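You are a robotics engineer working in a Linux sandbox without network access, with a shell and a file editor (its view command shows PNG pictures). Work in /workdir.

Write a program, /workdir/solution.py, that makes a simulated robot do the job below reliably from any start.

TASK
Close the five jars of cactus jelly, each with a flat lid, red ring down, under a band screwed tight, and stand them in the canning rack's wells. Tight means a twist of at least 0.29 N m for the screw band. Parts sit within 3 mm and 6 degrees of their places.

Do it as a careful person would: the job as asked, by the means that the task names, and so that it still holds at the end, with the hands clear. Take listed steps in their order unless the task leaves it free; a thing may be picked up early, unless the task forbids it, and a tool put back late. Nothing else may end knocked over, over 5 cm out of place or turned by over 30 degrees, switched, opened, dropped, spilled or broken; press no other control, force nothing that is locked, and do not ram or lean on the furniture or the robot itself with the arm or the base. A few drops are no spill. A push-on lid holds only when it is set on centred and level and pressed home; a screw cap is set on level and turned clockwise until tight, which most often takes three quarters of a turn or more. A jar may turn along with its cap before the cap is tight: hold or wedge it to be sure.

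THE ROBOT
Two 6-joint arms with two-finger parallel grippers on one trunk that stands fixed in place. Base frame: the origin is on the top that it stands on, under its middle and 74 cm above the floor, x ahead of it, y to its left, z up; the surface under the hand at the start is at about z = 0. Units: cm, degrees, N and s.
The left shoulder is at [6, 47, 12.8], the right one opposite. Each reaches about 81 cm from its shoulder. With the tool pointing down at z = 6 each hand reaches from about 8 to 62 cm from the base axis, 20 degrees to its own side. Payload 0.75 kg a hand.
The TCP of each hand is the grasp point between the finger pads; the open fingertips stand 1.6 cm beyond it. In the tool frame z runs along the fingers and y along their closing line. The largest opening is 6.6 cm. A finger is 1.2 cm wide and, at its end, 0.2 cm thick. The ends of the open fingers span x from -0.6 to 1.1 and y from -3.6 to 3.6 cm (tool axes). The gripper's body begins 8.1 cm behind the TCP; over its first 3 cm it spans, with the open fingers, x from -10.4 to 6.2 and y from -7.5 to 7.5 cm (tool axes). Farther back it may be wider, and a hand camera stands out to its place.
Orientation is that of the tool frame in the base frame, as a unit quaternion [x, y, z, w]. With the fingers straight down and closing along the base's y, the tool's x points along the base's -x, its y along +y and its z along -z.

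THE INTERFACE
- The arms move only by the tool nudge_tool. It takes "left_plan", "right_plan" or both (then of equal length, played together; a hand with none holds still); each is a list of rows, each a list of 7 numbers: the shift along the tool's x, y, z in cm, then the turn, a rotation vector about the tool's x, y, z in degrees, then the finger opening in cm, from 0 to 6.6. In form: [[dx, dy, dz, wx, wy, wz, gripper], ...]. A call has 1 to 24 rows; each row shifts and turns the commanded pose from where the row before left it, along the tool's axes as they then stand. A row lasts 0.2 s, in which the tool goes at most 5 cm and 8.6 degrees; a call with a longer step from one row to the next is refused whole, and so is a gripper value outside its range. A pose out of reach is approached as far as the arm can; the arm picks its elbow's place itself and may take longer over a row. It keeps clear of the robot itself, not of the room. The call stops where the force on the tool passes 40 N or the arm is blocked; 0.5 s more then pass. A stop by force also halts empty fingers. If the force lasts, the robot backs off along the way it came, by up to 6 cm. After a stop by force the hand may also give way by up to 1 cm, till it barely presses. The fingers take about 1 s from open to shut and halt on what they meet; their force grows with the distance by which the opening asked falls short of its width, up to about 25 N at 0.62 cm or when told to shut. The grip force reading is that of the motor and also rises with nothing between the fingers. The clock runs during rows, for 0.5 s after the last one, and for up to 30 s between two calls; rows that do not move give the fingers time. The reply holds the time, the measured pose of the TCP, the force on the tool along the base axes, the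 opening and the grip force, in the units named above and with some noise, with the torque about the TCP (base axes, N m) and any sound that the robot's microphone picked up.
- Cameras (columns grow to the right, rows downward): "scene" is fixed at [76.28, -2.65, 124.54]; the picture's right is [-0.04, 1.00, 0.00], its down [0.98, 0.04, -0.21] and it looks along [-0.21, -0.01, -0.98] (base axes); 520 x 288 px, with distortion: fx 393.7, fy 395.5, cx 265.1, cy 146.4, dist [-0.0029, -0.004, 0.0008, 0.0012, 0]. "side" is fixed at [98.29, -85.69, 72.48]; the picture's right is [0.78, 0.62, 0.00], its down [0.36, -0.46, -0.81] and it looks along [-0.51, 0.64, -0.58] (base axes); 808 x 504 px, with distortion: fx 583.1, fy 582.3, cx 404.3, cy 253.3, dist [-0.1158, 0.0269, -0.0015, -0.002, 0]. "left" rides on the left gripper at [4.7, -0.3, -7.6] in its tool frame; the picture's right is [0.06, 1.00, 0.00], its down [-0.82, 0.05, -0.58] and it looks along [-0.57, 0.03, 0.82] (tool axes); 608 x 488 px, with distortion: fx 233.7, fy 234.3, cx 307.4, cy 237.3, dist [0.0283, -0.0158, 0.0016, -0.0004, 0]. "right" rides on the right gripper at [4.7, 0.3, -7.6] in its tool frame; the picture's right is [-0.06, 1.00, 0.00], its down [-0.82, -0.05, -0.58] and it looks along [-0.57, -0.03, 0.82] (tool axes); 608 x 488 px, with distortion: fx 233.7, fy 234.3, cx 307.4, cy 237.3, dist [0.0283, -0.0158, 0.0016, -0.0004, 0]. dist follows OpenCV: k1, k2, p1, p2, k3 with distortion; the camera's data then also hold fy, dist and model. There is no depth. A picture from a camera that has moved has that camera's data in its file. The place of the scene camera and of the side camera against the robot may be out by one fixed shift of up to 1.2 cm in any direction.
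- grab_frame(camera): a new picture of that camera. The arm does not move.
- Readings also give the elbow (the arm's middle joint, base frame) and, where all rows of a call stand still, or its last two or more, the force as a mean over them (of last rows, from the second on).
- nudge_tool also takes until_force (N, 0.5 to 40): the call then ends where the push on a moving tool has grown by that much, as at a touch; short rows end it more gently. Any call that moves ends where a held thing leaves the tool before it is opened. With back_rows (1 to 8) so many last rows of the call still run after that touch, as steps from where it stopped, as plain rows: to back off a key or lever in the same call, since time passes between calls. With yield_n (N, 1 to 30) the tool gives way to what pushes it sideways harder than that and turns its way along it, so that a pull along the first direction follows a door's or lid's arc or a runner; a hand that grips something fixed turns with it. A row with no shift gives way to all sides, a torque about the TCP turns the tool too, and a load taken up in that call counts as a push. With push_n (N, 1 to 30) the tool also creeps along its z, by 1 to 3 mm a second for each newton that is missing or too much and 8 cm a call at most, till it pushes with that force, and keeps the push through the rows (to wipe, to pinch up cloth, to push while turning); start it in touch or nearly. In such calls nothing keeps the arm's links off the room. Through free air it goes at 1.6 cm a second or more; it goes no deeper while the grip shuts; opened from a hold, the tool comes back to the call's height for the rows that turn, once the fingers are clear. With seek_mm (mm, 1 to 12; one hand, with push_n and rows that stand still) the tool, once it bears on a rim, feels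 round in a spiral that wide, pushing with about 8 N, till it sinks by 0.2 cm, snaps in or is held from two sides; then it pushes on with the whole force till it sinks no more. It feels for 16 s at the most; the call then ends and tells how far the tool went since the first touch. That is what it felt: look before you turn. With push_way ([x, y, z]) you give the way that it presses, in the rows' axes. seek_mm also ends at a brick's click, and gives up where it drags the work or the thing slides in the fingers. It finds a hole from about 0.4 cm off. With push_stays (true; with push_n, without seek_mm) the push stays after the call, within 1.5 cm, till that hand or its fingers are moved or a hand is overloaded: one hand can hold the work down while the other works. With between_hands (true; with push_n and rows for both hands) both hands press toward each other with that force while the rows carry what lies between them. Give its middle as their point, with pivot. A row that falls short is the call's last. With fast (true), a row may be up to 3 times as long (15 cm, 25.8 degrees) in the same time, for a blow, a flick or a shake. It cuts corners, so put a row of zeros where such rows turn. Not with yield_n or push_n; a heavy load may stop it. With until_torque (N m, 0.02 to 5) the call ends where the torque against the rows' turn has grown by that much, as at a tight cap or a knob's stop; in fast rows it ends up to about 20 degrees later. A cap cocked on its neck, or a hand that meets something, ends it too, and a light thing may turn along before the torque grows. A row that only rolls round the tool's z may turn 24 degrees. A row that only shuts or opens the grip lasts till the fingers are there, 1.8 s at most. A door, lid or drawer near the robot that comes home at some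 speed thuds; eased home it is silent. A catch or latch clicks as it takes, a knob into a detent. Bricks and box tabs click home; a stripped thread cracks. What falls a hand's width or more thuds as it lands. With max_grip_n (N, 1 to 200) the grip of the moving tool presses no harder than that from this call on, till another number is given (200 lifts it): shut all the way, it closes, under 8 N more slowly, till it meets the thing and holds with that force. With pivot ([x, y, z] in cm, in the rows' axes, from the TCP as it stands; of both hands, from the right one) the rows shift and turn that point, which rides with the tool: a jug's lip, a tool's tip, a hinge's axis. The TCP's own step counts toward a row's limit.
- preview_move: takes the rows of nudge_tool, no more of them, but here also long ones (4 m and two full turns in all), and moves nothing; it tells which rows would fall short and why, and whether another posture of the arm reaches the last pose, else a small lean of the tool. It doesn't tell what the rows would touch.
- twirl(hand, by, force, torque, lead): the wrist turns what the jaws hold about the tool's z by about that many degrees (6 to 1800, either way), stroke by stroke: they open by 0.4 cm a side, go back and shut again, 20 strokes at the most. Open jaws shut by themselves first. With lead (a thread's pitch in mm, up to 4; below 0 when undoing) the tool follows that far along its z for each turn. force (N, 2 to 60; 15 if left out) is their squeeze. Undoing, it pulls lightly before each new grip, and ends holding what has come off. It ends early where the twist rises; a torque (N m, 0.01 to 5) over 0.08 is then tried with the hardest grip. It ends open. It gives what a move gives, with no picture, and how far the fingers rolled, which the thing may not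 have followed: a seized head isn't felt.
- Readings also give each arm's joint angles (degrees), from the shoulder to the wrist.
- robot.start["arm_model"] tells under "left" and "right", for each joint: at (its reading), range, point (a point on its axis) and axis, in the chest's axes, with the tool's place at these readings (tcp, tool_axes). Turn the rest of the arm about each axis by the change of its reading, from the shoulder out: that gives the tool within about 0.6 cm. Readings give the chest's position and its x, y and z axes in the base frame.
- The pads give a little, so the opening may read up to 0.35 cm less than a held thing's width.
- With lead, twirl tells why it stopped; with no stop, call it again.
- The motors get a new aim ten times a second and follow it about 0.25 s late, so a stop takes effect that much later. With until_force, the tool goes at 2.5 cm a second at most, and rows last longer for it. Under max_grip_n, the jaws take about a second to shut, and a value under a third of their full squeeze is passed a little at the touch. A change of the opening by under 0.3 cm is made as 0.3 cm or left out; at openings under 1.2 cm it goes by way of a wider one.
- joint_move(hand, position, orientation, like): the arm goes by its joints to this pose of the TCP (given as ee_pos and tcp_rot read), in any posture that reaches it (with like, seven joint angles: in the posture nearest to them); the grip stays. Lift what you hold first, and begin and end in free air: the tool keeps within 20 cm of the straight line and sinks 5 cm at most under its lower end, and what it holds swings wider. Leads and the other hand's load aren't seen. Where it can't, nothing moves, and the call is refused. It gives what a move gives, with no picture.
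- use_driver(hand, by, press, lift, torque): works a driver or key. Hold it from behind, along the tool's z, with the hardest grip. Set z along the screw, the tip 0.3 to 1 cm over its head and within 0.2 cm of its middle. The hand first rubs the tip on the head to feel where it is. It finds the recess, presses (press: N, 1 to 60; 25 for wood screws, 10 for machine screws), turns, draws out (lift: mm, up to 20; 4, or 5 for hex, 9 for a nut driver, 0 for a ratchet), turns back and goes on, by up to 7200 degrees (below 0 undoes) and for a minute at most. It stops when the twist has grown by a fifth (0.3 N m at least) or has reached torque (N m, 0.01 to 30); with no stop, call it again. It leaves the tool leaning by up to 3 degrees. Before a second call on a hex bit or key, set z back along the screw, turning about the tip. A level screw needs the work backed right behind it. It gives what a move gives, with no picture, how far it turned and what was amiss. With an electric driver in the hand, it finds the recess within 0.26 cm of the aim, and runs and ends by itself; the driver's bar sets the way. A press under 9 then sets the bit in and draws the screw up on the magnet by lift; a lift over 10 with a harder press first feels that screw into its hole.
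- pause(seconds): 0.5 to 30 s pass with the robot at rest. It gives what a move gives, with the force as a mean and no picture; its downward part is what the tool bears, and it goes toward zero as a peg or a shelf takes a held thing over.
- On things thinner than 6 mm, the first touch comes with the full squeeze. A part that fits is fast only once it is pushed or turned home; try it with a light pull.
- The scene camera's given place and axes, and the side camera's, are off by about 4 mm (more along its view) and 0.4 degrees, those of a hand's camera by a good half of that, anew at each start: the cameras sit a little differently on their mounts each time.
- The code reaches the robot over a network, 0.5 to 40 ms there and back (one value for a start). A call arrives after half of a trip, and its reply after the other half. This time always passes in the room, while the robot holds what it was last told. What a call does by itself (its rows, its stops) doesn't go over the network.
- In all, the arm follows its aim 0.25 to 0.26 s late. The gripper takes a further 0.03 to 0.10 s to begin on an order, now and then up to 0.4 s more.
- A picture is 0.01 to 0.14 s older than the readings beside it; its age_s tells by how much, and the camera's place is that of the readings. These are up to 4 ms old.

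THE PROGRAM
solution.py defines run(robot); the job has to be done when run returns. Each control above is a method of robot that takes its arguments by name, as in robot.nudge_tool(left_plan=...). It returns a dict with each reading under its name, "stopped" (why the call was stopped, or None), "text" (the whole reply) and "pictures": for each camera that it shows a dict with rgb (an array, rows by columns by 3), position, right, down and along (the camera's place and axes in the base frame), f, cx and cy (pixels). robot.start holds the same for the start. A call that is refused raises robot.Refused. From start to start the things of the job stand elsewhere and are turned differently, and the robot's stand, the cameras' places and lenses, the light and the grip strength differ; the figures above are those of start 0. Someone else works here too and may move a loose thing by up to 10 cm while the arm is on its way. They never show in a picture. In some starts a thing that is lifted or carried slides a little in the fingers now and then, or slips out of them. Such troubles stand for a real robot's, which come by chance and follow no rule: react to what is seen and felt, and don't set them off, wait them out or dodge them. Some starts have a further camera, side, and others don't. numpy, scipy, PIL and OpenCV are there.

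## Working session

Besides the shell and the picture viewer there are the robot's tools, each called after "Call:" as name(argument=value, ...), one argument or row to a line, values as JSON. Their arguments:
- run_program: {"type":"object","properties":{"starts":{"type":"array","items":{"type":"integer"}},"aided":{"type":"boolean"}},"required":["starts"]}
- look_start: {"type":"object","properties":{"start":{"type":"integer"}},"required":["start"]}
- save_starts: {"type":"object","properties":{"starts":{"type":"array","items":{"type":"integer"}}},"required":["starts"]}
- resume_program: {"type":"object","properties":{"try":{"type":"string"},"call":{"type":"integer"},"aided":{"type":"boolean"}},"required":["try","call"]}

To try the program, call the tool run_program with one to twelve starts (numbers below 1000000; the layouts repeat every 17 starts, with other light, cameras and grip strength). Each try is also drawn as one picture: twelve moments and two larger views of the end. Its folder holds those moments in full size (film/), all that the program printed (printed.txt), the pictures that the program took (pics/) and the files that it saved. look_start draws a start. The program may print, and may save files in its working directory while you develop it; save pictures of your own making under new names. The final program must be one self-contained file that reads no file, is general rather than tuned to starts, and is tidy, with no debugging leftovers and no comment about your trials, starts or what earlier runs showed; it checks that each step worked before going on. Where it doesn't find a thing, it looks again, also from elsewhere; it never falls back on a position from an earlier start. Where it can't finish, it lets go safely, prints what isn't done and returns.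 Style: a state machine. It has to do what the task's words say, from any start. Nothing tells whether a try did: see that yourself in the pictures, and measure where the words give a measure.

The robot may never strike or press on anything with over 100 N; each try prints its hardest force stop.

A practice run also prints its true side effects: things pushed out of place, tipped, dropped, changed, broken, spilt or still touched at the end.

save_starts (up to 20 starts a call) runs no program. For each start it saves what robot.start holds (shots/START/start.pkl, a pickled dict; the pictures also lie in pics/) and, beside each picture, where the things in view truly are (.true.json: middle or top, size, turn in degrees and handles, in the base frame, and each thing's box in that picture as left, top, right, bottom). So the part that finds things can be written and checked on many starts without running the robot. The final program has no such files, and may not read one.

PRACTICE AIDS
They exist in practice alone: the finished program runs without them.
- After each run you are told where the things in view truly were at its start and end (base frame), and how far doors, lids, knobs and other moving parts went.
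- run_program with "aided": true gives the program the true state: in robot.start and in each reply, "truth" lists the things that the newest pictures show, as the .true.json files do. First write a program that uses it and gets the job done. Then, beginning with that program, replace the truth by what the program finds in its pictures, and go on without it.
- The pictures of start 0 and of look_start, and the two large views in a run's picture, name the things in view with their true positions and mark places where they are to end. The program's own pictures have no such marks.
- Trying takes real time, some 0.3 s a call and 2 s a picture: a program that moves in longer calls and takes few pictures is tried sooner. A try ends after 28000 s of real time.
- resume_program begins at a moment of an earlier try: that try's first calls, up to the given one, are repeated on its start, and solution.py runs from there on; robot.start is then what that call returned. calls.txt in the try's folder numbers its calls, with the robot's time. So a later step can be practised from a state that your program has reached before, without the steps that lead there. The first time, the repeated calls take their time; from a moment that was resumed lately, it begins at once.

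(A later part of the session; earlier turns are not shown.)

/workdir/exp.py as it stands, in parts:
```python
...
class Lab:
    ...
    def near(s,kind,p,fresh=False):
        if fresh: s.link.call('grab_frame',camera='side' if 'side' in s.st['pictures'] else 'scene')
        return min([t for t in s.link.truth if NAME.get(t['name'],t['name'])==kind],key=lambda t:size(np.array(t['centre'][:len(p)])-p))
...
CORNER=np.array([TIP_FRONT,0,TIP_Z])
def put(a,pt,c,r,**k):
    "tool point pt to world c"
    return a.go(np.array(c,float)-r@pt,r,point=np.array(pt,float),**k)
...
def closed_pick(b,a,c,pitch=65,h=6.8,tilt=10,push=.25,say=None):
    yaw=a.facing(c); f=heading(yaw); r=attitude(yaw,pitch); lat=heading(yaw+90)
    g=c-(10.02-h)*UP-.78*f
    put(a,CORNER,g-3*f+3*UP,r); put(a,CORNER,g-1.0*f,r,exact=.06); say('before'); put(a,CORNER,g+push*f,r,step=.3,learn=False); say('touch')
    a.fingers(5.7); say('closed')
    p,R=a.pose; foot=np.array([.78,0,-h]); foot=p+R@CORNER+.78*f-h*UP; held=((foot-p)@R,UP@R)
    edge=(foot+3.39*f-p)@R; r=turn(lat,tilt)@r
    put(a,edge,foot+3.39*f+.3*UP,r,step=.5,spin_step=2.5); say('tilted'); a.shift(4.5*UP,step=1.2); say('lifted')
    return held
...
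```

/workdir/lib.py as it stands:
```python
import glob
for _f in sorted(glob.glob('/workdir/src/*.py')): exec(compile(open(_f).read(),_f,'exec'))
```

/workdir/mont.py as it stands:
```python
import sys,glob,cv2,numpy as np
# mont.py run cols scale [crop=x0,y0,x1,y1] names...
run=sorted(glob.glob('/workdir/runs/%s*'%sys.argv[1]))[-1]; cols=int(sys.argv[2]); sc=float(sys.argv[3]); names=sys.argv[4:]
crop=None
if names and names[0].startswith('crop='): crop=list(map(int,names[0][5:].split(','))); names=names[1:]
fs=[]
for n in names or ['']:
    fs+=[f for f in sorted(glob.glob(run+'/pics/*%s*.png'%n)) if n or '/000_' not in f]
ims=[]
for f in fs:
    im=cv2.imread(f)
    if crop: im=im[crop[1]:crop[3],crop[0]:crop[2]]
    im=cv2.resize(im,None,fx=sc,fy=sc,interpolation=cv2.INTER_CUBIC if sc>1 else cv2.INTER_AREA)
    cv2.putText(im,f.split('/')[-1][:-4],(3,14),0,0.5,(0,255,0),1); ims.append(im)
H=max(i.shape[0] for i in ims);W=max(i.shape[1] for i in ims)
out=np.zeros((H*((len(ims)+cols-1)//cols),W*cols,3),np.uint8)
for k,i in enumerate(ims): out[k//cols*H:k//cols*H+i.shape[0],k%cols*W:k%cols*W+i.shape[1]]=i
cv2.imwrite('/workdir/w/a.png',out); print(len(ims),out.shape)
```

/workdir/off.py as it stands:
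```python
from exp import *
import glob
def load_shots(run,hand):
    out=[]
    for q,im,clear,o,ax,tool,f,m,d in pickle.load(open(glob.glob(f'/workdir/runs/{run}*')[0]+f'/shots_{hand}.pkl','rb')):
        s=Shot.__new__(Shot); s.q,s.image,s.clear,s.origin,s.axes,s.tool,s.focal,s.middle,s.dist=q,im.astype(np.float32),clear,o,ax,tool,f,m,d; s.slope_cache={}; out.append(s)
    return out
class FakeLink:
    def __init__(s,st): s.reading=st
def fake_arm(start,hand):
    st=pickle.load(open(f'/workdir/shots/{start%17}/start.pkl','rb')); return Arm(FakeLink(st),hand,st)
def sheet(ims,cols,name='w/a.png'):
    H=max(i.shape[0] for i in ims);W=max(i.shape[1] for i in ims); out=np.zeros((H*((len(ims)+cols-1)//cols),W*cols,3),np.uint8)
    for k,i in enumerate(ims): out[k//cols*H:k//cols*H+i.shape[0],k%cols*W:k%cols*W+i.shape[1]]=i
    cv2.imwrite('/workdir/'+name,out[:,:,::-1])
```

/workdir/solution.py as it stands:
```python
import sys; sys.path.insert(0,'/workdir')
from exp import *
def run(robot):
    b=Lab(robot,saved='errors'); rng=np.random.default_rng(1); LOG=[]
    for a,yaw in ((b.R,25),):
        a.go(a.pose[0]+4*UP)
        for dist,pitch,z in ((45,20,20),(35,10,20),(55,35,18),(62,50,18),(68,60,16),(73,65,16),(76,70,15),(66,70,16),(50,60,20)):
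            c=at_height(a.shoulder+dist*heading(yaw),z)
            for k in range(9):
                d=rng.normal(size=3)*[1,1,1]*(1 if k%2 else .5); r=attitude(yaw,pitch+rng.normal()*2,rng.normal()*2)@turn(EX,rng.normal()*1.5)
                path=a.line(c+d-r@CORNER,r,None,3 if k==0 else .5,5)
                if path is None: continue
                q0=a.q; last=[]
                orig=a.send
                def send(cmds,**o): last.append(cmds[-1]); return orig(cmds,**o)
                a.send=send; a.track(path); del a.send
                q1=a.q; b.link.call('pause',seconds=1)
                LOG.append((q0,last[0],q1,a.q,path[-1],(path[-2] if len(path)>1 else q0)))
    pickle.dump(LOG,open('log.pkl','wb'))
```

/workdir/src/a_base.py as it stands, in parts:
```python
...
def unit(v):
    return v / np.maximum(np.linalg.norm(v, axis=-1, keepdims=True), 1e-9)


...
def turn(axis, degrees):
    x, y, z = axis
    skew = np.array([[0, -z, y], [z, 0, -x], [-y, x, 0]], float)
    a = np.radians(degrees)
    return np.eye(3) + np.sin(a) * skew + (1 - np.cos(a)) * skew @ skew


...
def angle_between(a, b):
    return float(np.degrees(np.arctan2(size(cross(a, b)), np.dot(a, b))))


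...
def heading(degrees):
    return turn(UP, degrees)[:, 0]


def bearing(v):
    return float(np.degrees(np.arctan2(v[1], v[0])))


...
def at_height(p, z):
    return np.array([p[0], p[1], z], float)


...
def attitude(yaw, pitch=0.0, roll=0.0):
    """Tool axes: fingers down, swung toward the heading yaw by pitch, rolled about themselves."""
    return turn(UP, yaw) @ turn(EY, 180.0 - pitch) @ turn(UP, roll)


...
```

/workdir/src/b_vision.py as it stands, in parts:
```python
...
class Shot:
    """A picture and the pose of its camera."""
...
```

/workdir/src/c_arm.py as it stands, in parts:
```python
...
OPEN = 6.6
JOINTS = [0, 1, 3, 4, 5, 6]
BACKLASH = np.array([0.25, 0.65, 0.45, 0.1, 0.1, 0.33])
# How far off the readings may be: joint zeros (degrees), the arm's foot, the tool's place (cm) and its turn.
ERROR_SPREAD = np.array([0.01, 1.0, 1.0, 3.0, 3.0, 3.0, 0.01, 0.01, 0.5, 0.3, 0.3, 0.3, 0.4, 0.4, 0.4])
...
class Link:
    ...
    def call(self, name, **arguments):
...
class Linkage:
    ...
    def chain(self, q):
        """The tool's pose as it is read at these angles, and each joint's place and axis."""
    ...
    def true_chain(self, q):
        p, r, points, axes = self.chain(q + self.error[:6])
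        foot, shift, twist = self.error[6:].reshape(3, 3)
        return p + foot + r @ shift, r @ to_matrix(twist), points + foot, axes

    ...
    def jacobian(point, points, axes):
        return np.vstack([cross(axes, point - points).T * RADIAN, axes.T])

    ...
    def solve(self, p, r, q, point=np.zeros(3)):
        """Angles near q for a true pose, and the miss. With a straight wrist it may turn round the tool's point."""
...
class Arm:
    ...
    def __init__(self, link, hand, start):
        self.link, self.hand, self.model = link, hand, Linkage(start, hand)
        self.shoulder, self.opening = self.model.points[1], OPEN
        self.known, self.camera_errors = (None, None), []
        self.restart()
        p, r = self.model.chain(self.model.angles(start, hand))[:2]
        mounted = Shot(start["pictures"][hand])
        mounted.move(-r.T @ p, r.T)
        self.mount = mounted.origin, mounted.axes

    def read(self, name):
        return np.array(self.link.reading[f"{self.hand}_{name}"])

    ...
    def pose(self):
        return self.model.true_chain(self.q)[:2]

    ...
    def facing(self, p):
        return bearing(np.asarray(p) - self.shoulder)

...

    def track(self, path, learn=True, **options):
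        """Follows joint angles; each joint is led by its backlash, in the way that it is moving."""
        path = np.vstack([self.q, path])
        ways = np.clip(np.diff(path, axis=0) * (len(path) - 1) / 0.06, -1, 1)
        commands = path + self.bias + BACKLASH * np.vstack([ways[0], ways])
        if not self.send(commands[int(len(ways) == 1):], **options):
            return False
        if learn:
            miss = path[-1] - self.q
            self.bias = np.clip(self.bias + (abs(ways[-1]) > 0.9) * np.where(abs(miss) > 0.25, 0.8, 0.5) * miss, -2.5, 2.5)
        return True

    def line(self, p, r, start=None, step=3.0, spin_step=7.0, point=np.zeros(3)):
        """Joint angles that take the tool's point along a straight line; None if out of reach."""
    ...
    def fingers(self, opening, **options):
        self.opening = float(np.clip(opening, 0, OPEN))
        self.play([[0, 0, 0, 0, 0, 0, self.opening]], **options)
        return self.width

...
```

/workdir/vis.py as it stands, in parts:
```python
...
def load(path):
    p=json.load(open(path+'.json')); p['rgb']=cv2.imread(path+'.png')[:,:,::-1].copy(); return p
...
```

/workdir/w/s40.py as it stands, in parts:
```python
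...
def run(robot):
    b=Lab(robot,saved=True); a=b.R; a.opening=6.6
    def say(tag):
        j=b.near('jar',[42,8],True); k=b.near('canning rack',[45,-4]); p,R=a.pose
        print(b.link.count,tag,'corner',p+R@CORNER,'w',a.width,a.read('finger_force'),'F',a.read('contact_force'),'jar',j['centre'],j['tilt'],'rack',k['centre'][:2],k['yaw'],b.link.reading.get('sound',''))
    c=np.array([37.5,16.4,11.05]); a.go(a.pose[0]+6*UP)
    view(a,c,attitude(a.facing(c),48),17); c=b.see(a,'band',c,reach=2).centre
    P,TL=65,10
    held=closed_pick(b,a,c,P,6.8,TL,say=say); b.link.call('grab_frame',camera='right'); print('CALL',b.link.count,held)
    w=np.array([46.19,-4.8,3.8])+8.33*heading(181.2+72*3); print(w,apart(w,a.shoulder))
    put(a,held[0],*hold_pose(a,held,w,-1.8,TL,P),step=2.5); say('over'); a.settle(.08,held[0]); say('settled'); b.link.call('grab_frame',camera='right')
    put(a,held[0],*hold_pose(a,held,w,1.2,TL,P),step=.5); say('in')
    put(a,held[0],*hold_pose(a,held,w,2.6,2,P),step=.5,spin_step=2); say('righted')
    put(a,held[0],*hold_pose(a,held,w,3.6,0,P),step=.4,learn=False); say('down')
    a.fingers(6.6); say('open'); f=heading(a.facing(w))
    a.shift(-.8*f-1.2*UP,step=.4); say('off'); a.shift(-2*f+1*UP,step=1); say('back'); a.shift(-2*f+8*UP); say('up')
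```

Call:
run_program(
  starts=[0,1,2],
)

```text
start 0: the program ran to its end; ended at 242 s after 164 calls; force stops 0; side effects: none; picture: runs/041_start0/film.png
truly, at the start (base frame, cm): canning rack middle [45.5, -4.0, 1.9], turned 92.0 degrees; jelly jar middle [60.8, -47.2, 5.8], turned -63.0 degrees; flat lid middle [59.2, 17.0, 2.4], turned 89.0 degrees; jelly jar middle [55.9, -27.6, 5.8], turned 163.0 degrees; flat lid middle [59.3, 27.4, 2.4], turned 89.0 degrees; jelly jar middle [45.8, -31.3, 5.8], turned 0.0 degrees; flat lid middle [59.4, 37.8, 2.4], turned 89.0 degrees; jelly jar middle [32.1, -56.2, 3.4], turned 2.0 degrees; flat lid middle [59.5, 48.2, 2.4], turned 89.0 degrees; jelly jar middle [35.0, -34.8, 5.8], turned -8.0 degrees; flat lid middle [48.2, 22.3, 2.4], turned 89.0 degrees; screw band middle [37.2, 17.2, 1.8], turned 89.0 degrees; screw band middle [35.6, 28.2, 1.8], turned -80.0 degrees; screw band middle [37.4, 38.0, 1.8], turned 89.0 degrees; screw band middle [32.9, 51.1, 1.5], turned 91.0 degrees; screw band middle [48.4, 44.2, 1.8], turned 45.0 degrees
truly, at the end (base frame, cm): canning rack middle [45.5, -4.0, 1.9], turned 92.0 degrees; jelly jar middle [60.8, -47.2, 5.8], turned -63.0 degrees; flat lid middle [59.2, 17.0, 2.4], turned 89.0 degrees; jelly jar middle [55.9, -27.6, 5.8], turned 163.0 degrees; flat lid middle [59.3, 27.4, 2.4], turned 89.0 degrees; jelly jar middle [45.8, -31.3, 5.8], turned 0.0 degrees; flat lid middle [59.4, 37.8, 2.4], turned 89.0 degrees; jelly jar middle [32.1, -56.2, 3.4], turned 2.0 degrees; flat lid middle [59.5, 48.2, 2.4], turned 89.0 degrees; jelly jar middle [35.0, -34.8, 5.8], turned -8.0 degrees; flat lid middle [48.2, 22.3, 2.4], turned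 89.0 degrees; screw band middle [37.2, 17.2, 1.8], turned 89.0 degrees; screw band middle [35.6, 28.2, 1.8], turned -80.0 degrees; screw band middle [37.4, 38.0, 1.8], turned 89.0 degrees; screw band middle [32.9, 51.1, 1.5], turned 91.0 degrees; screw band middle [48.4, 44.2, 1.8], turned 45.0 degrees

start 1: the program ran to its end; ended at 242 s after 164 calls; force stops 0; side effects: none; picture: runs/041_start1/film.png
truly, at the start (base frame, cm): canning rack middle [51.0, -10.0, 1.9], turned 90.0 degrees; jelly jar middle [47.8, -53.2, 5.8], turned 123.0 degrees; flat lid middle [63.2, 10.9, 2.4], turned 89.0 degrees; jelly jar middle [63.3, -47.1, 5.8], turned 151.0 degrees; flat lid middle [63.4, 21.3, 2.4], turned 89.0 degrees; jelly jar middle [51.7, -39.6, 5.8], turned 93.0 degrees; flat lid middle [63.6, 31.7, 2.4], turned 89.0 degrees; jelly jar middle [37.9, -53.9, 5.8], turned -5.0 degrees; flat lid middle [63.8, 42.1, 2.4], turned 89.0 degrees; jelly jar middle [36.1, -38.5, 5.8], turned 103.0 degrees; flat lid middle [52.3, 16.4, 2.4], turned 89.0 degrees; screw band middle [39.3, 8.8, 1.8], turned 162.0 degrees; screw band middle [36.3, 21.0, 1.8], turned -144.0 degrees; screw band middle [41.6, 32.2, 1.8], turned 89.0 degrees; screw band middle [42.0, 47.5, 1.7], turned -160.0 degrees; screw band middle [52.7, 37.2, 1.8], turned 89.0 degrees
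truly, at the end (base frame, cm): canning rack middle [51.0, -10.0, 1.9], turned 90.0 degrees; jelly jar middle [47.8, -53.2, 5.8], turned 123.0 degrees; flat lid middle [63.2, 10.9, 2.4], turned 89.0 degrees; jelly jar middle [63.3, -47.1, 5.8], turned 151.0 degrees; flat lid middle [63.4, 21.3, 2.4], turned 89.0 degrees; jelly jar middle [51.7, -39.6, 5.8], turned 93.0 degrees; flat lid middle [63.6, 31.7, 2.4], turned 89.0 degrees; jelly jar middle [37.9, -53.9, 5.8], turned -5.0 degrees; flat lid middle [63.8, 42.1, 2.4], turned 89.0 degrees; jelly jar middle [36.1, -38.5, 5.8], turned 103.0 degrees; flat lid middle [52.3, 16.4, 2.4], turned 89.0 degrees; screw band middle [39.3, 8.8, 1.8], turned 162.0 degrees; screw band middle [36.3, 21.0, 1.8], turned -144.0 degrees; screw band middle [41.6, 32.2, 1.8], turned 89.0 degrees; screw band middle [42.0, 47.5, 1.7], turned -160.0 degrees; screw band middle [52.7, 37.2, 1.8], turned 89.0 degrees

start 2: the program ran to its end; ended at 243 s after 164 calls; force stops 0; side effects: none; picture: runs/041_start2/film.png
truly, at the start (base frame, cm): canning rack middle [55.5, -9.0, 1.9], turned 93.0 degrees; jelly jar middle [68.1, -48.8, 5.8], turned -105.0 degrees; flat lid middle [65.7, 12.2, 2.4], turned 93.0 degrees; jelly jar middle [58.4, -34.9, 5.8], turned 167.0 degrees; flat lid middle [65.2, 22.6, 2.4], turned 93.0 degrees; jelly jar middle [40.2, -53.3, 5.8], turned 61.0 degrees; flat lid middle [64.7, 33.0, 2.4], turned 93.0 degrees; jelly jar middle [39.1, -41.6, 5.8], turned -70.0 degrees; flat lid middle [64.2, 43.4, 2.4], turned 93.0 degrees; jelly jar middle [46.8, -31.1, 5.8], turned -178.0 degrees; flat lid middle [54.5, 16.9, 2.4], turned 93.0 degrees; screw band middle [43.7,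 11.2, 1.8], turned 93.0 degrees; screw band middle [43.0, 26.4, 1.8], turned 92.0 degrees; screw band middle [52.9, 26.4, 1.8], turned -67.0 degrees; screw band middle [39.0, 43.7, 1.8], turned -158.0 degrees; screw band middle [53.5, 37.7, 1.8], turned 93.0 degrees
truly, at the end (base frame, cm): canning rack middle [55.5, -9.0, 1.9], turned 93.0 degrees; jelly jar middle [68.1, -48.8, 5.8], turned -105.0 degrees; flat lid middle [65.7, 12.2, 2.4], turned 93.0 degrees; jelly jar middle [58.4, -34.9, 5.8], turned 167.0 degrees; flat lid middle [65.2, 22.6, 2.4], turned 93.0 degrees; jelly jar middle [40.2, -53.3, 5.8], turned 61.0 degrees; flat lid middle [64.7, 33.0, 2.4], turned 93.0 degrees; jelly jar middle [39.1, -41.6, 5.8], turned -70.0 degrees; flat lid middle [64.2, 43.4, 2.4], turned 93.0 degrees; jelly jar middle [46.8, -31.1, 5.8], turned -178.0 degrees; flat lid middle [54.5, 16.9, 2.4], turned 93.0 degrees; screw band middle [43.7, 11.2, 1.8], turned 93.0 degrees; screw band middle [43.0, 26.4, 1.8], turned 92.0 degrees; screw band middle [52.9, 26.4, 1.8], turned -67.0 degrees; screw band middle [39.0, 43.7, 1.8], turned -158.0 degrees; screw band middle [53.5, 37.7, 1.8], turned 93.0 degrees
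```

```bash
cd /workdir && cat > t11.py <<'E'
from off import *
a=fake_arm(0,'right'); m=a.model
W,H=420,260; ims=[]
for st in (0,1,2):
    L=np.array(pickle.load(open(f'runs/041_start{st}/log.pkl','rb')))
    q0,cmd,q1,q2,goal,prev=L.transpose(1,0,2)
    print('creep',np.abs(q2-q1).mean(0),np.abs(q2-q1).max(0))
    G=[]
    for q in q1:
        p,r,pts,ax=m.chain(q); wrist=pts[4]; 
        G.append([m.jacobian(x,pts,ax)[2]/RADIAN for x in (pts[2],wrist,p-r[:,2]*10)])
    G=np.array(G)
    for j in (0,1,2,3,4,5):
        g=(G[:,0,j]*(j<2)*1.0+G[:,1,j]*(j<3)*1.0+G[:,2,j]*1.0)/100
        d=np.sign(q1[:,j]-q0[:,j]); mv=np.abs(q1[:,j]-q0[:,j]); ok=(mv>.15)&(np.sign(goal[:,j]-prev[:,j])==d)
        y=(cmd-q1)[:,j]
        X=np.c_[np.ones(len(g)),g,d,d*np.abs(g)]
        k=np.linalg.solve(X[ok].T@X[ok]+1e-3*np.eye(4),X[ok].T@y[ok]); print(st,j,ok.sum(),k,'rms %.3f'%np.std((X@k-y)[ok]),'g',g.min().round(2),g.max().round(2))
        if j in (1,2,4):
            im=np.full((H,W,3),255,np.uint8); lo,hi=g.min(),g.max()
            for v in(-2,-1,0,1,2): cv2.line(im,(0,int(H/2-v*55)),(W,int(H/2-v*55)),(200,200,200))
            for i in range(len(g)): cv2.circle(im,(int(10+(g[i]-lo)/(hi-lo)*(W-20)),int(H/2-y[i]*55)),2+int(min(mv[i],3)),((255,0,0) if d[i]>0 else (0,0,255)) if ok[i] else (150,150,150),1)
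            ims.append(im)
sheet(ims,3)
E
python t11.py
```

```text
creep [0.03 0.06 0.11 0.23 0.1  0.18] [0.17 0.28 0.55 3.78 0.53 3.62]
0 0 69 [0.09 0.   0.26 0.  ] rms 0.168 g 0.0 0.0
0 1 75 [0.98 1.38 0.27 0.45] rms 0.154 g -1.52 -0.63
0 2 78 [ -8.17 -12.86   1.57  -1.55] rms 0.340 g -0.69 -0.61
0 3 64 [-0.83 13.8  -0.01  9.09] rms 1.228 g -0.0 0.01
0 4 80 [ 0.29 10.47  0.15  0.88] rms 0.295 g -0.09 -0.01
0 5 62 [ 0.27 -0.01  0.1  -0.02] rms 1.218 g 0.0 0.0
creep [0.02 0.06 0.12 0.27 0.1  0.19] [0.13 0.25 0.53 3.15 0.5  2.65]
1 0 68 [0.13 0.   0.28 0.  ] rms 0.150 g 0.0 0.0
1 1 75 [0.91 1.39 0.22 0.48] rms 0.123 g -1.51 -0.63
1 2 77 [ -8.55 -13.26   1.01  -0.59] rms 0.252 g -0.69 -0.61
1 3 66 [-1.42 45.32 -0.11 15.24] rms 1.909 g -0.0 0.01
1 4 78 [ 0.56 10.52  0.2   0.46] rms 0.277 g -0.09 -0.01
1 5 69 [0.79 0.03 0.46 0.01] rms 1.958 g 0.0 0.0
creep [0.02 0.06 0.11 0.14 0.1  0.1 ] [0.21 0.21 0.43 1.18 0.64 0.82]
2 0 70 [0.14 0.   0.23 0.  ] rms 0.121 g 0.0 0.0
2 1 76 [0.82 1.05 0.12 0.58] rms 0.104 g -1.51 -0.62
2 2 75 [-0.19  0.06 -0.04  0.99] rms 0.202 g -0.69 -0.61
2 3 69 [-0.92 24.89  0.2  -4.11] rms 0.933 g -0.0 0.01
2 4 77 [-0.16  4.28  0.11  1.88] rms 0.232 g -0.09 -0.01
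2 5 68 [0.5  0.03 0.3  0.01] rms 0.967 g 0.0 0.0
```

View /workdir/w/a.png

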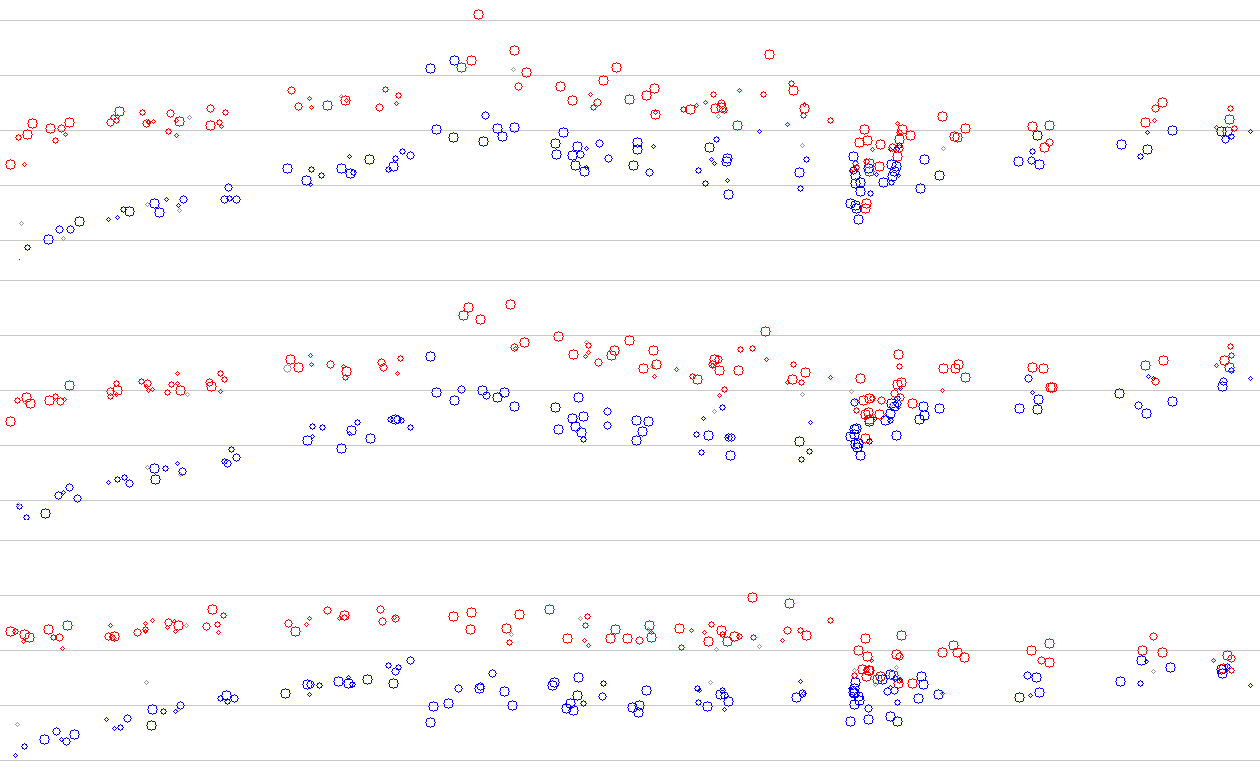

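```bash
cd /workdir && python - <<'E'
s=open('src/c_arm.py').read()
s=s.replace('''BACKLASH = np.array([0.25, 0.65, 0.45, 0.1, 0.1, 0.33])
''','''BACKLASH = np.array([0.25, 0.2, 0.56, 0.1, 0.16, 0.33])
SOFTNESS = np.array([0.23, 0.23, 0.25, 0.0, 0.0, 0.0])  # degrees per N m
''')
s=s.replace('''        commands = path + self.bias + BACKLASH * np.vstack([ways[0], ways])
''','''        commands = [q + self.lead(q, way) for q, way in zip(path, np.vstack([ways[0], ways]))]
''')
s=s.replace('''    def track(self, path''','''    def lead(self, q, way, push=0.0):
        """How far the joints' command has to be ahead for them to move this way and push down with this force."""
        p, r, points, axes = self.model.chain(q)
        levers = [self.model.jacobian(at, points, axes)[2] / RADIAN / 100 for at in (p, points[2], points[4], p - 10 * r[:, 2])]
        torque = levers[0] * (self.load - push)
        burden = np.eye(6)[1] * (sum(levers[1:]) + 0.12 * torque)
        sag = 1.25 * burden + 0.9 * np.eye(6)[1] * 1 + SOFTNESS * torque * [1, 0.35, 1, 1, 1, 1]
        return self.bias + sag + way * (BACKLASH + 0.5 * np.abs(burden))

    def track(self, path''')
s=s.replace("self.shoulder, self.opening = self.model.points[1], OPEN","self.shoulder, self.opening, self.load = self.model.points[1], OPEN, 0.0")
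open('src/c_arm.py','w').write(s)
E
python - <<'E'
import os; os.chdir('/workdir')
from off import *
a=fake_arm(0,'right'); q=a.q; print(q,a.lead(q,0),a.lead(q,1)); a.load=4; print(a.lead(q,0)); a.load=0; print(a.lead(q,0,20))
E
cp w/s40.py solution.py; python - <<'E'
s=open('/workdir/exp.py').read()
s=s.replace("say('before'); put(a,CORNER,g+push*f,r,step=.3,learn=False); say('touch')","say('before'); b.link.call('grab_frame',camera='right'); print(g); put(a,CORNER,g-.5*f,r,step=.3); say('near'); put(a,CORNER,g+push*f,r,step=.3,learn=False); say('touch'); b.link.call('grab_frame',camera='right')")
s=s.replace("say('tilted'); a.shift","say('tilted'); a.load=4; a.shift").replace("a.fingers(6.6); say('open')","a.load=0; a.fingers(6.6); say('open')")
open('/workdir/exp.py','w').write(s)
s=open('/workdir/solution.py').read()
s=s.replace('attitude(a.facing(c),35),17)','attitude(a.facing(c),48),17)').replace("a.fingers(6.6); say('open')","a.load=0; a.fingers(6.6); say('open')")
open('/workdir/solution.py','w').write(s)
E
```

```text
[52.01 15.66 72.97  0.02 92.62 51.61] [ 0.   -0.37  0.    0.    0.    0.  ] [0.25 0.34 0.56 0.1  0.16 0.33]
[ 0.   -0.77 -0.3   0.    0.    0.  ]
[0.   1.63 1.48 0.   0.   0.  ]
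```

Call:
resume_program(
  try="038_start0",
  call=279,
  aided=true,
)

```text
start 0: the program ran to its end; ended at 289 s after 44 calls; force stops 0; side effects: none; picture: runs/042_start0/film.png
truly, at the start (base frame, cm): canning rack middle [45.5, -4.0, 1.9], turned 92.0 degrees; jelly jar middle [60.8, -47.2, 5.8], turned -63.0 degrees; flat lid middle [59.2, 17.0, 2.4], turned 89.0 degrees; jelly jar middle [55.9, -27.6, 5.8], turned 163.0 degrees; flat lid middle [59.3, 27.4, 2.4], turned 89.0 degrees; jelly jar middle [45.8, -31.3, 5.8], turned 0.0 degrees; flat lid middle [59.4, 37.8, 2.4], turned 89.0 degrees; jelly jar middle [32.1, -56.2, 3.4], turned 2.0 degrees; flat lid middle [59.5, 48.2, 2.4], turned 89.0 degrees; jelly jar middle [35.0, -34.8, 5.8], turned -8.0 degrees; flat lid middle [48.2, 22.3, 2.4], turned 89.0 degrees; screw band middle [37.2, 17.2, 1.8], turned 89.0 degrees; screw band middle [35.6, 28.2, 1.8], turned -80.0 degrees; screw band middle [37.4, 38.0, 1.8], turned 89.0 degrees; screw band middle [32.9, 51.1, 1.5], turned 91.0 degrees; screw band middle [48.4, 44.2, 1.8], turned 45.0 degrees
truly, at the end (base frame, cm): canning rack middle [45.5, -4.0, 1.9], turned 92.0 degrees; jelly jar middle [60.8, -47.2, 5.8], turned -63.0 degrees; flat lid middle [59.2, 17.0, 2.4], turned 89.0 degrees; jelly jar middle [55.9, -27.6, 5.8], turned 163.0 degrees; flat lid middle [52.1, 1.3, 10.4], turned 37.0 degrees; jelly jar middle [45.8, -31.3, 5.8], turned 0.0 degrees; flat lid middle [59.4, 37.8, 2.4], turned 89.0 degrees; jelly jar middle [32.1, -56.2, 3.4], turned 2.0 degrees; flat lid middle [59.5, 48.2, 2.4], turned 89.0 degrees; jelly jar middle [52.1, 1.3, 5.6], turned 20.0 degrees; flat lid middle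 [48.2, 22.3, 2.4], turned 89.0 degrees; screw band middle [48.0, 32.8, 1.8], turned 115.0 degrees; screw band middle [35.6, 28.3, 1.8], turned -80.0 degrees; screw band middle [52.1, 1.3, 10.0], turned -66.0 degrees; screw band middle [32.9, 51.1, 1.5], turned 91.0 degrees; screw band middle [48.5, 44.2, 1.8], turned 45.0 degrees
4 see band [37.62 16.21 11.41] [0.01 0.02 1.  ] q 0.65 1.00 in tool [ 1.8  -0.48  9.08]
12 before corner [36.93 14.72  8.25] w 6.6 0.0 F [-1.6 -4.   0.4] jar [36.8, 17.2, 5.8] 0 rack [45.5, -4.0] 92.0 
[37.27 15.52  8.19]
15 near corner [37.11 15.19  8.19] w 6.6 0.1 F [-4.1 -9.7  1.3] jar [36.8, 17.2, 5.8] 0 rack [45.5, -4.0] 92.0 
17 touch corner [37.36 15.71  8.22] w 6.6 0.1 F [ -5.9 -11.5   0.5] jar [36.8, 17.2, 5.8] 0 rack [45.5, -4.0] 92.0 
20 closed corner [37.39 15.73  8.22] w 6.54 23.0 F [ -5.1 -11.3   1.9] jar [36.8, 17.2, 5.8] 0 rack [45.5, -4.0] 92.0 
22 tilted corner [38.09 16.68  8.72] w 6.51 22.5 F [ -6.5 -13.9  -1.4] jar [36.9, 18.1, 6.2] 8 rack [45.5, -4.0] 92.0 
24 lifted corner [37.4  17.18 13.59] w 6.48 21.3 F [ 0.9  1.7 -8.4] jar [36.4, 18.2, 11.0] 16 rack [45.5, -4.0] 92.0 
CALL 25 (array([5.74, 0.06, 5.15]), array([-0.91, -0.01, -0.42]))
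[52.83  0.24  3.8 ] 66.49084926338845
27 over corner [53.36  0.62 12.48] w 6.48 21.7 F [10.3 10.1 -6. ] jar [52.7, 1.8, 10.0] 16 rack [45.5, -4.0] 92.0 
29 settled corner [53.38  0.66 12.42] w 6.48 21.8 F [ 6.9  5.2 -3.4] jar [52.8, 1.8, 9.9] 16 rack [45.5, -4.0] 92.0 
32 in corner [53.05  0.33  9.63] w 6.45 21.0 F [ 2.1  0.1 -0.7] jar [52.5, 1.6, 7.1] 13 rack [45.5, -4.0] 92.0 
34 righted corner [52.73 -0.13  8.41] w 6.42 20.7 F [3.7 3.5 1.2] jar [52.2, 1.5, 5.9] 7 rack [45.5, -4.0] 92.0 
36 down corner [52.34 -0.15  8.18] w 6.42 20.0 F [-0.5 -0.9  4.9] jar [52.1, 1.4, 5.8] 3 rack [45.5, -4.0] 92.0 
38 open corner [52.36 -0.15  8.18] w 6.6 0.1 F [1.  1.  0.2] jar [52.1, 1.3, 5.7] 1 rack [45.5, -4.0] 92.0 
40 off corner [51.59 -0.84  5.69] w 6.6 0.2 F [2.3 0.3 3.1] jar [52.1, 1.3, 5.6] 0 rack [45.5, -4.0] 92.0 
42 back corner [50.15 -2.36  6.75] w 6.6 0.1 F [ 6.4  6.7 -3.9] jar [52.1, 1.3, 5.6] 0 rack [45.5, -4.0] 92.0 
44 up corner [48.62 -3.56 14.77] w 6.6 0.0 F [ 2.6  2.8 -4. ] jar [52.1, 1.3, 5.6] 0 rack [45.5, -4.0] 92.0
```

```bash
cd /workdir && python mont.py 042 3 1 right; cat > solution.py <<'E'
import sys; sys.path.insert(0,'/workdir')
from exp import *
def run(robot):
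    b=Lab(robot,saved=True); a=b.R; a.opening=6.6
    c=np.array([37.62,16.21,11.41]); a.go(a.pose[0]+6*UP); yaw=a.facing(c); f=heading(yaw); lat=heading(yaw+90)
    def state():
        j=b.near('jar',[37,17],True); t=b.near('lid',np.array(j['centre'])+4*UP); return np.array(j['centre']),unit(np.array(t['centre'])-j['centre']),j['tilt']
    def say(tag):
        j,n,t=state(); p,R=a.pose
        print('  %s w %.2f jar fore %.0f side %.0f (%d) z %.1f | hand %.1f roll %.1f yaw %.1f q4,5 %.0f %.0f'%(tag,a.width,n@f/RADIAN,n@lat/RADIAN,t,j[2],angle_between(R[:,2],-UP),R[2,1]/RADIAN,bearing(R[:,2])-yaw,*a.q[3:5]),(p+R@CORNER-c)@np.array([f,lat,UP]).T)
    for pitch,h,tilt in ((75,6.5,15),(70,6.5,20),(60,6.5,15),(70,6.5,12),(55,6.5,20)):
        print(pitch,h,tilt)
        c=at_height(state()[0]+[.82,-.99,0],11.41); r=attitude(yaw,pitch)
        edge=c-10.02*UP+3.39*f
        def at(t): return edge+turn(lat,t)@(h*UP-(3.39+.78)*f)
        put(a,CORNER,at(0)-3*f+2*UP,r); put(a,CORNER,at(0)-1*f,r,exact=.1); put(a,CORNER,at(0),r,step=.3); 
        for t in np.linspace(0,tilt,4)[1:]: put(a,CORNER,at(t),r,step=.25,point=CORNER) if 0 else put(a,CORNER,at(t),r,step=.25)
        say('pushed'); a.fingers(5.7); say('closed'); a.load=4
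        put(a,CORNER,at(tilt)+3*UP,r,step=1); say('lifted')
        if a.width<6: return
        put(a,CORNER,at(tilt)+3*UP-4*f+3*lat,r,step=5); put(a,CORNER,at(tilt)+3*UP,r,step=5); say('shaken')
        if a.width<6: return
        put(a,CORNER,at(tilt)+.5*UP,r,step=1); a.load=0; put(a,CORNER,at(tilt),r,step=.3); put(a,CORNER,at(tilt/2),r,step=.3); put(a,CORNER,at(2),r,step=.3); a.fingers(6.6); put(a,CORNER,at(0)-1*f-.7*UP,r,step=.3); put(a,CORNER,at(0)-3*f+1*UP,r,step=1); say('left')
E
```

```text
6 (976, 1824, 3)
```

View /workdir/w/a.png

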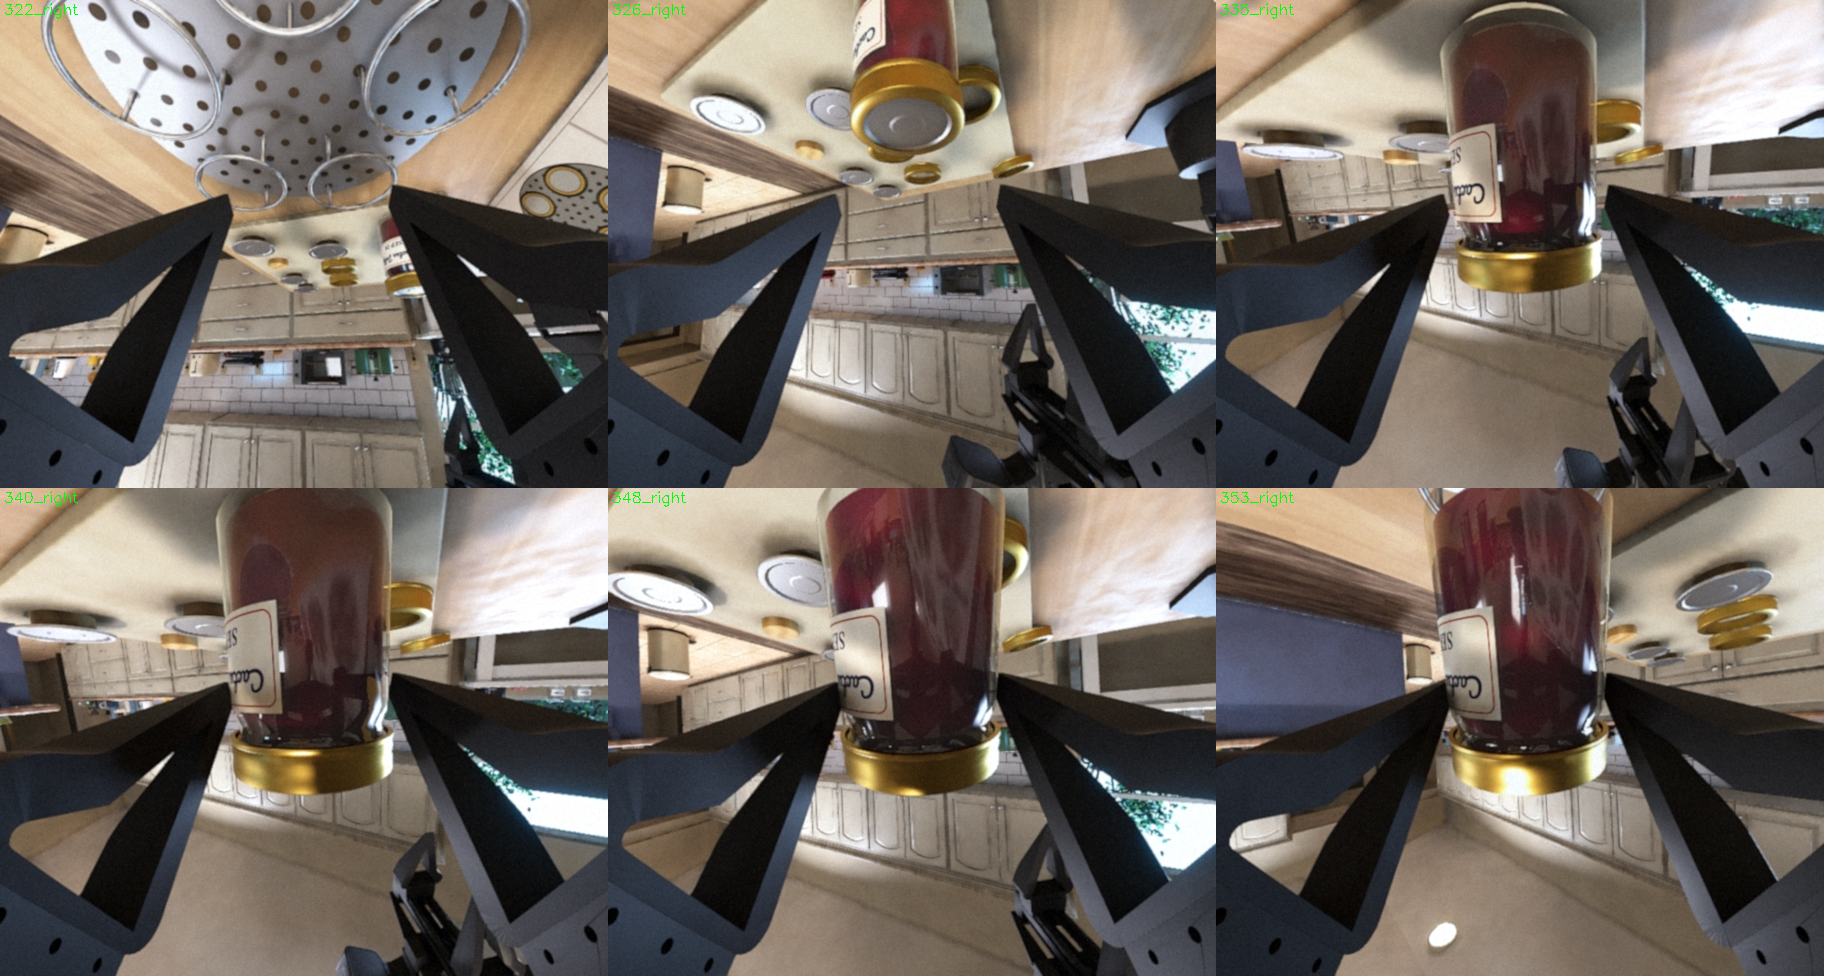

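Call:
resume_program(
  try="038_start0",
  call=279,
  aided=true,
)

```text
start 0: the program ran to its end; ended at 379 s after 125 calls; force stops 0; side effects: none; picture: runs/043_start0/film.png
truly, at the start (base frame, cm): canning rack middle [45.5, -4.0, 1.9], turned 92.0 degrees; jelly jar middle [60.8, -47.2, 5.8], turned -63.0 degrees; flat lid middle [59.2, 17.0, 2.4], turned 89.0 degrees; jelly jar middle [55.9, -27.6, 5.8], turned 163.0 degrees; flat lid middle [59.3, 27.4, 2.4], turned 89.0 degrees; jelly jar middle [45.8, -31.3, 5.8], turned 0.0 degrees; flat lid middle [59.4, 37.8, 2.4], turned 89.0 degrees; jelly jar middle [32.1, -56.2, 3.4], turned 2.0 degrees; flat lid middle [59.5, 48.2, 2.4], turned 89.0 degrees; jelly jar middle [35.0, -34.8, 5.8], turned -8.0 degrees; flat lid middle [48.2, 22.3, 2.4], turned 89.0 degrees; screw band middle [37.2, 17.2, 1.8], turned 89.0 degrees; screw band middle [35.6, 28.2, 1.8], turned -80.0 degrees; screw band middle [37.4, 38.0, 1.8], turned 89.0 degrees; screw band middle [32.9, 51.1, 1.5], turned 91.0 degrees; screw band middle [48.4, 44.2, 1.8], turned 45.0 degrees
truly, at the end (base frame, cm): canning rack middle [45.5, -4.0, 1.9], turned 92.0 degrees; jelly jar middle [60.8, -47.2, 5.8], turned -63.0 degrees; flat lid middle [59.2, 17.0, 2.4], turned 89.0 degrees; jelly jar middle [55.9, -27.6, 5.8], turned 163.0 degrees; flat lid middle [35.6, 17.2, 10.6], turned 59.0 degrees; jelly jar middle [45.8, -31.3, 5.8], turned 0.0 degrees; flat lid middle [59.4, 37.8, 2.4], turned 89.0 degrees; jelly jar middle [32.1, -56.2, 3.4], turned 2.0 degrees; flat lid middle [59.5, 48.2, 2.4], turned 89.0 degrees; jelly jar middle [35.6, 17.2, 5.8], turned 43.0 degrees; flat lid middle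 [48.2, 22.3, 2.4], turned 89.0 degrees; screw band middle [48.1, 32.8, 1.8], turned 115.0 degrees; screw band middle [35.6, 28.3, 1.8], turned -80.0 degrees; screw band middle [35.6, 17.2, 10.2], turned -44.0 degrees; screw band middle [32.9, 51.1, 1.5], turned 91.0 degrees; screw band middle [48.5, 44.2, 1.8], turned 45.0 degrees
.1 yaw 0.2 q4,5 2 -15 [ 1.11 -0.08 -2.81]
  lifted w 6.54 jar fore 13 side 1 (12) z 9.3 | hand 74.7 roll 0.2 yaw 0.3 q4,5 1 -11 [ 0.99 -0.02  0.2 ]
  shaken w 6.54 jar fore 13 side 0 (12) z 9.6 | hand 75.0 roll 0.4 yaw -0.3 q4,5 1 -11 [ 1.02 -0.73  0.5 ]
  left w 6.60 jar fore 1 side 1 (0) z 5.8 | hand 75.4 roll 0.2 yaw -0.3 q4,5 3 -23 [-3.77 -0.11 -2.47]
70 6.5 20
  pushed w 6.60 jar fore 18 side -1 (17) z 6.4 | hand 70.1 roll 0.4 yaw 0.1 q4,5 4 -6 [ 1.83  0.01 -2.43]
  closed w 6.54 jar fore 17 side 1 (17) z 6.4 | hand 70.1 roll 0.6 yaw 0.3 q4,5 2 -6 [ 1.84 -0.03 -2.43]
  lifted w 6.54 jar fore 18 side 4 (17) z 8.7 | hand 69.3 roll -2.3 yaw 0.7 q4,5 -3 -2 [ 1.71  0.22 -0.14]
  shaken w 6.51 jar fore 17 side 1 (16) z 9.6 | hand 70.1 roll 0.4 yaw 0.0 q4,5 -1 -2 [ 1.6  -0.51  0.74]
  left w 6.60 jar fore 1 side 1 (0) z 5.8 | hand 69.9 roll -0.1 yaw -0.4 q4,5 3 -15 [-3.86 -0.77 -2.72]
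60 6.5 15
  pushed w 6.60 jar fore 12 side 1 (11) z 6.3 | hand 59.7 roll -0.1 yaw 0.3 q4,5 -0 10 [ 0.93  0.05 -2.76]
  closed w 6.51 jar fore 13 side 1 (12) z 6.3 | hand 59.8 roll -0.1 yaw 0.5 q4,5 1 10 [ 1.03  0.1  -2.69]
  lifted w 6.48 jar fore 16 side 1 (15) z 9.0 | hand 59.7 roll 0.1 yaw 0.1 q4,5 -1 14 [ 0.99  0.17 -0.03]
  shaken w 6.48 jar fore 19 side 2 (18) z 9.5 | hand 59.9 roll -0.2 yaw -0.7 q4,5 -2 14 [ 0.96 -0.67  0.52]
  left w 6.60 jar fore 1 side 1 (0) z 5.8 | hand 59.9 roll -1.4 yaw 0.6 q4,5 -2 2 [-3.77 -0.02 -2.88]
70 6.5 12
  pushed w 6.60 jar fore 8 side 2 (7) z 6.1 | hand 69.9 roll 0.2 yaw 0.5 q4,5 3 -9 [ 0.65 -0.09 -2.96]
  closed w 6.54 jar fore 8 side 2 (8) z 6.1 | hand 69.9 roll 0.1 yaw 0.6 q4,5 3 -9 [ 0.68 -0.06 -2.95]
  lifted w 6.54 jar fore 7 side 1 (8) z 8.9 | hand 69.8 roll 0.3 yaw 1.4 q4,5 -2 -6 [ 0.48  0.36 -0.18]
  shaken w 6.54 jar fore 9 side 1 (7) z 9.4 | hand 69.9 roll 0.3 yaw 0.4 q4,5 1 -5 [ 0.64 -0.6   0.32]
  left w 6.60 jar fore 1 side 1 (0) z 5.8 | hand 70.4 roll -0.2 yaw 0.5 q4,5 4 -16 [-3.8  -0.01 -2.44]
55 6.5 20
  pushed w 6.60 jar fore 17 side 2 (16) z 6.4 | hand 55.3 roll -0.5 yaw -0.1 q4,5 -1 19 [ 1.72 -0.02 -2.4 ]
  closed w 6.54 jar fore 17 side 2 (16) z 6.4 | hand 55.3 roll -0.4 yaw 0.1 q4,5 0 19 [ 1.72 -0.01 -2.39]
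  lifted w 6.54 jar fore 16 side 0 (16) z 8.7 | hand 53.9 roll 0.3 yaw 0.1 q4,5 -0 24 [ 1.56  0.28 -0.12]
  shaken w 6.54 jar fore 15 side 1 (15) z 9.4 | hand 55.1 roll -0.1 yaw -0.4 q4,5 0 23 [ 1.63 -0.68  0.56]
  left w 6.60 jar fore 0 side 0 (0) z 5.8 | hand 54.9 roll 0.1 yaw 0.5 q4,5 -1 10 [-3.79  0.04 -2.55]
```

```bash
cd /workdir && head -12 runs/043*/printed.txt
```

```text
75 6.5 15
  pushed w 6.60 jar fore 13 side 1 (12) z 6.3 | hand 74.8 roll -0.2 yaw 0.3 q4,5 1 -15 [ 1.1  -0.06 -2.81]
  closed w 6.54 jar fore 13 side 0 (12) z 6.3 | hand 74.8 roll 0.1 yaw 0.2 q4,5 2 -15 [ 1.11 -0.08 -2.81]
  lifted w 6.54 jar fore 13 side 1 (12) z 9.3 | hand 74.7 roll 0.2 yaw 0.3 q4,5 1 -11 [ 0.99 -0.02  0.2 ]
  shaken w 6.54 jar fore 13 side 0 (12) z 9.6 | hand 75.0 roll 0.4 yaw -0.3 q4,5 1 -11 [ 1.02 -0.73  0.5 ]
  left w 6.60 jar fore 1 side 1 (0) z 5.8 | hand 75.4 roll 0.2 yaw -0.3 q4,5 3 -23 [-3.77 -0.11 -2.47]
70 6.5 20
  pushed w 6.60 jar fore 18 side -1 (17) z 6.4 | hand 70.1 roll 0.4 yaw 0.1 q4,5 4 -6 [ 1.83  0.01 -2.43]
  closed w 6.54 jar fore 17 side 1 (17) z 6.4 | hand 70.1 roll 0.6 yaw 0.3 q4,5 2 -6 [ 1.84 -0.03 -2.43]
  lifted w 6.54 jar fore 18 side 4 (17) z 8.7 | hand 69.3 roll -2.3 yaw 0.7 q4,5 -3 -2 [ 1.71  0.22 -0.14]
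  shaken w 6.51 jar fore 17 side 1 (16) z 9.6 | hand 70.1 roll 0.4 yaw 0.0 q4,5 -1 -2 [ 1.6  -0.51  0.74]
  left w 6.60 jar fore 1 side 1 (0) z 5.8 | hand 69.9 roll -0.1 yaw -0.4 q4,5 3 -15 [-3.86 -0.77 -2.72]
```

```bash
cd /workdir && cp solution.py w/s43.py; cat t9.py; cat > solution.py <<'E'
import sys; sys.path.insert(0,'/workdir')
from exp import *
def run(robot):
    b=Lab(robot,saved='errors'); a=b.R; out=[]
    cam=Shot(b.link.call('grab_frame',camera='side')['pictures']['side'])
    a.go(a.pose[0]+8*UP)
    c=np.array([55,-40,36.]); v=unit(c-cam.origin); yaw=bearing(v)-90
    for roll in (0,45,90,-45,-90,-135):
        r=attitude(yaw,75,roll)
        put(a,[0,0,-8],c,r); s=Shot(b.link.call('grab_frame',camera='side')['pictures']['side']); out.append((s.__dict__,a.q,a.pose,a.model.true_chain(a.q)[2]))
    pickle.dump(out,open('hand.pkl','wb'))
E
```

```text
from off import *
for s,o,pts in ((0,(220,66),[(141,325),(346,203),(44,103),(277,15)]),(12,(162,54),[(148,351),(366,217),(35,137),(295,33)]),(16,(194,49),[(168,323),(351,202),(84,141),(293,43)]),(15,(276,78),[(190,205),(360,353),(250,85),(435,222)])):
    st=pickle.load(open(f'shots/{s}/start.pkl','rb')); sh=Shot(st['pictures']['side']); px=np.array(pts)/1.6+o
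    def corners(x):
        a=np.array([x[0],x[1],0]); u=heading(x[2]+90); v=UP*np.cos(x[5]*RADIAN)-heading(x[2])*np.sin(x[5]*RADIAN)
        return np.array([a,a+x[3]*u,a+x[4]*v,a+x[3]*u+x[4]*v])
    r=least_squares(lambda x:(sh.project(corners(x))-px).ravel(),[28,-20,0,35,25,20]); print(s,r.x,r.cost,corners(r.x).round(0).tolist())
a=fake_arm(0,'right')
for c,p in (((38,16,8),58),((38,16,8),45),((42,11,8),58),((42,11,8),45),((44,14,8),58),((34,5,7),58)):
    r=attitude(a.facing(c),p); q=a.line(np.array(c)-r@CORNER,r,step=8,spin_step=20)[-1]; print(c,p,q,a.model.chain(q)[2][[2,4]].round(0).tolist())
print(a.model.limits)
```

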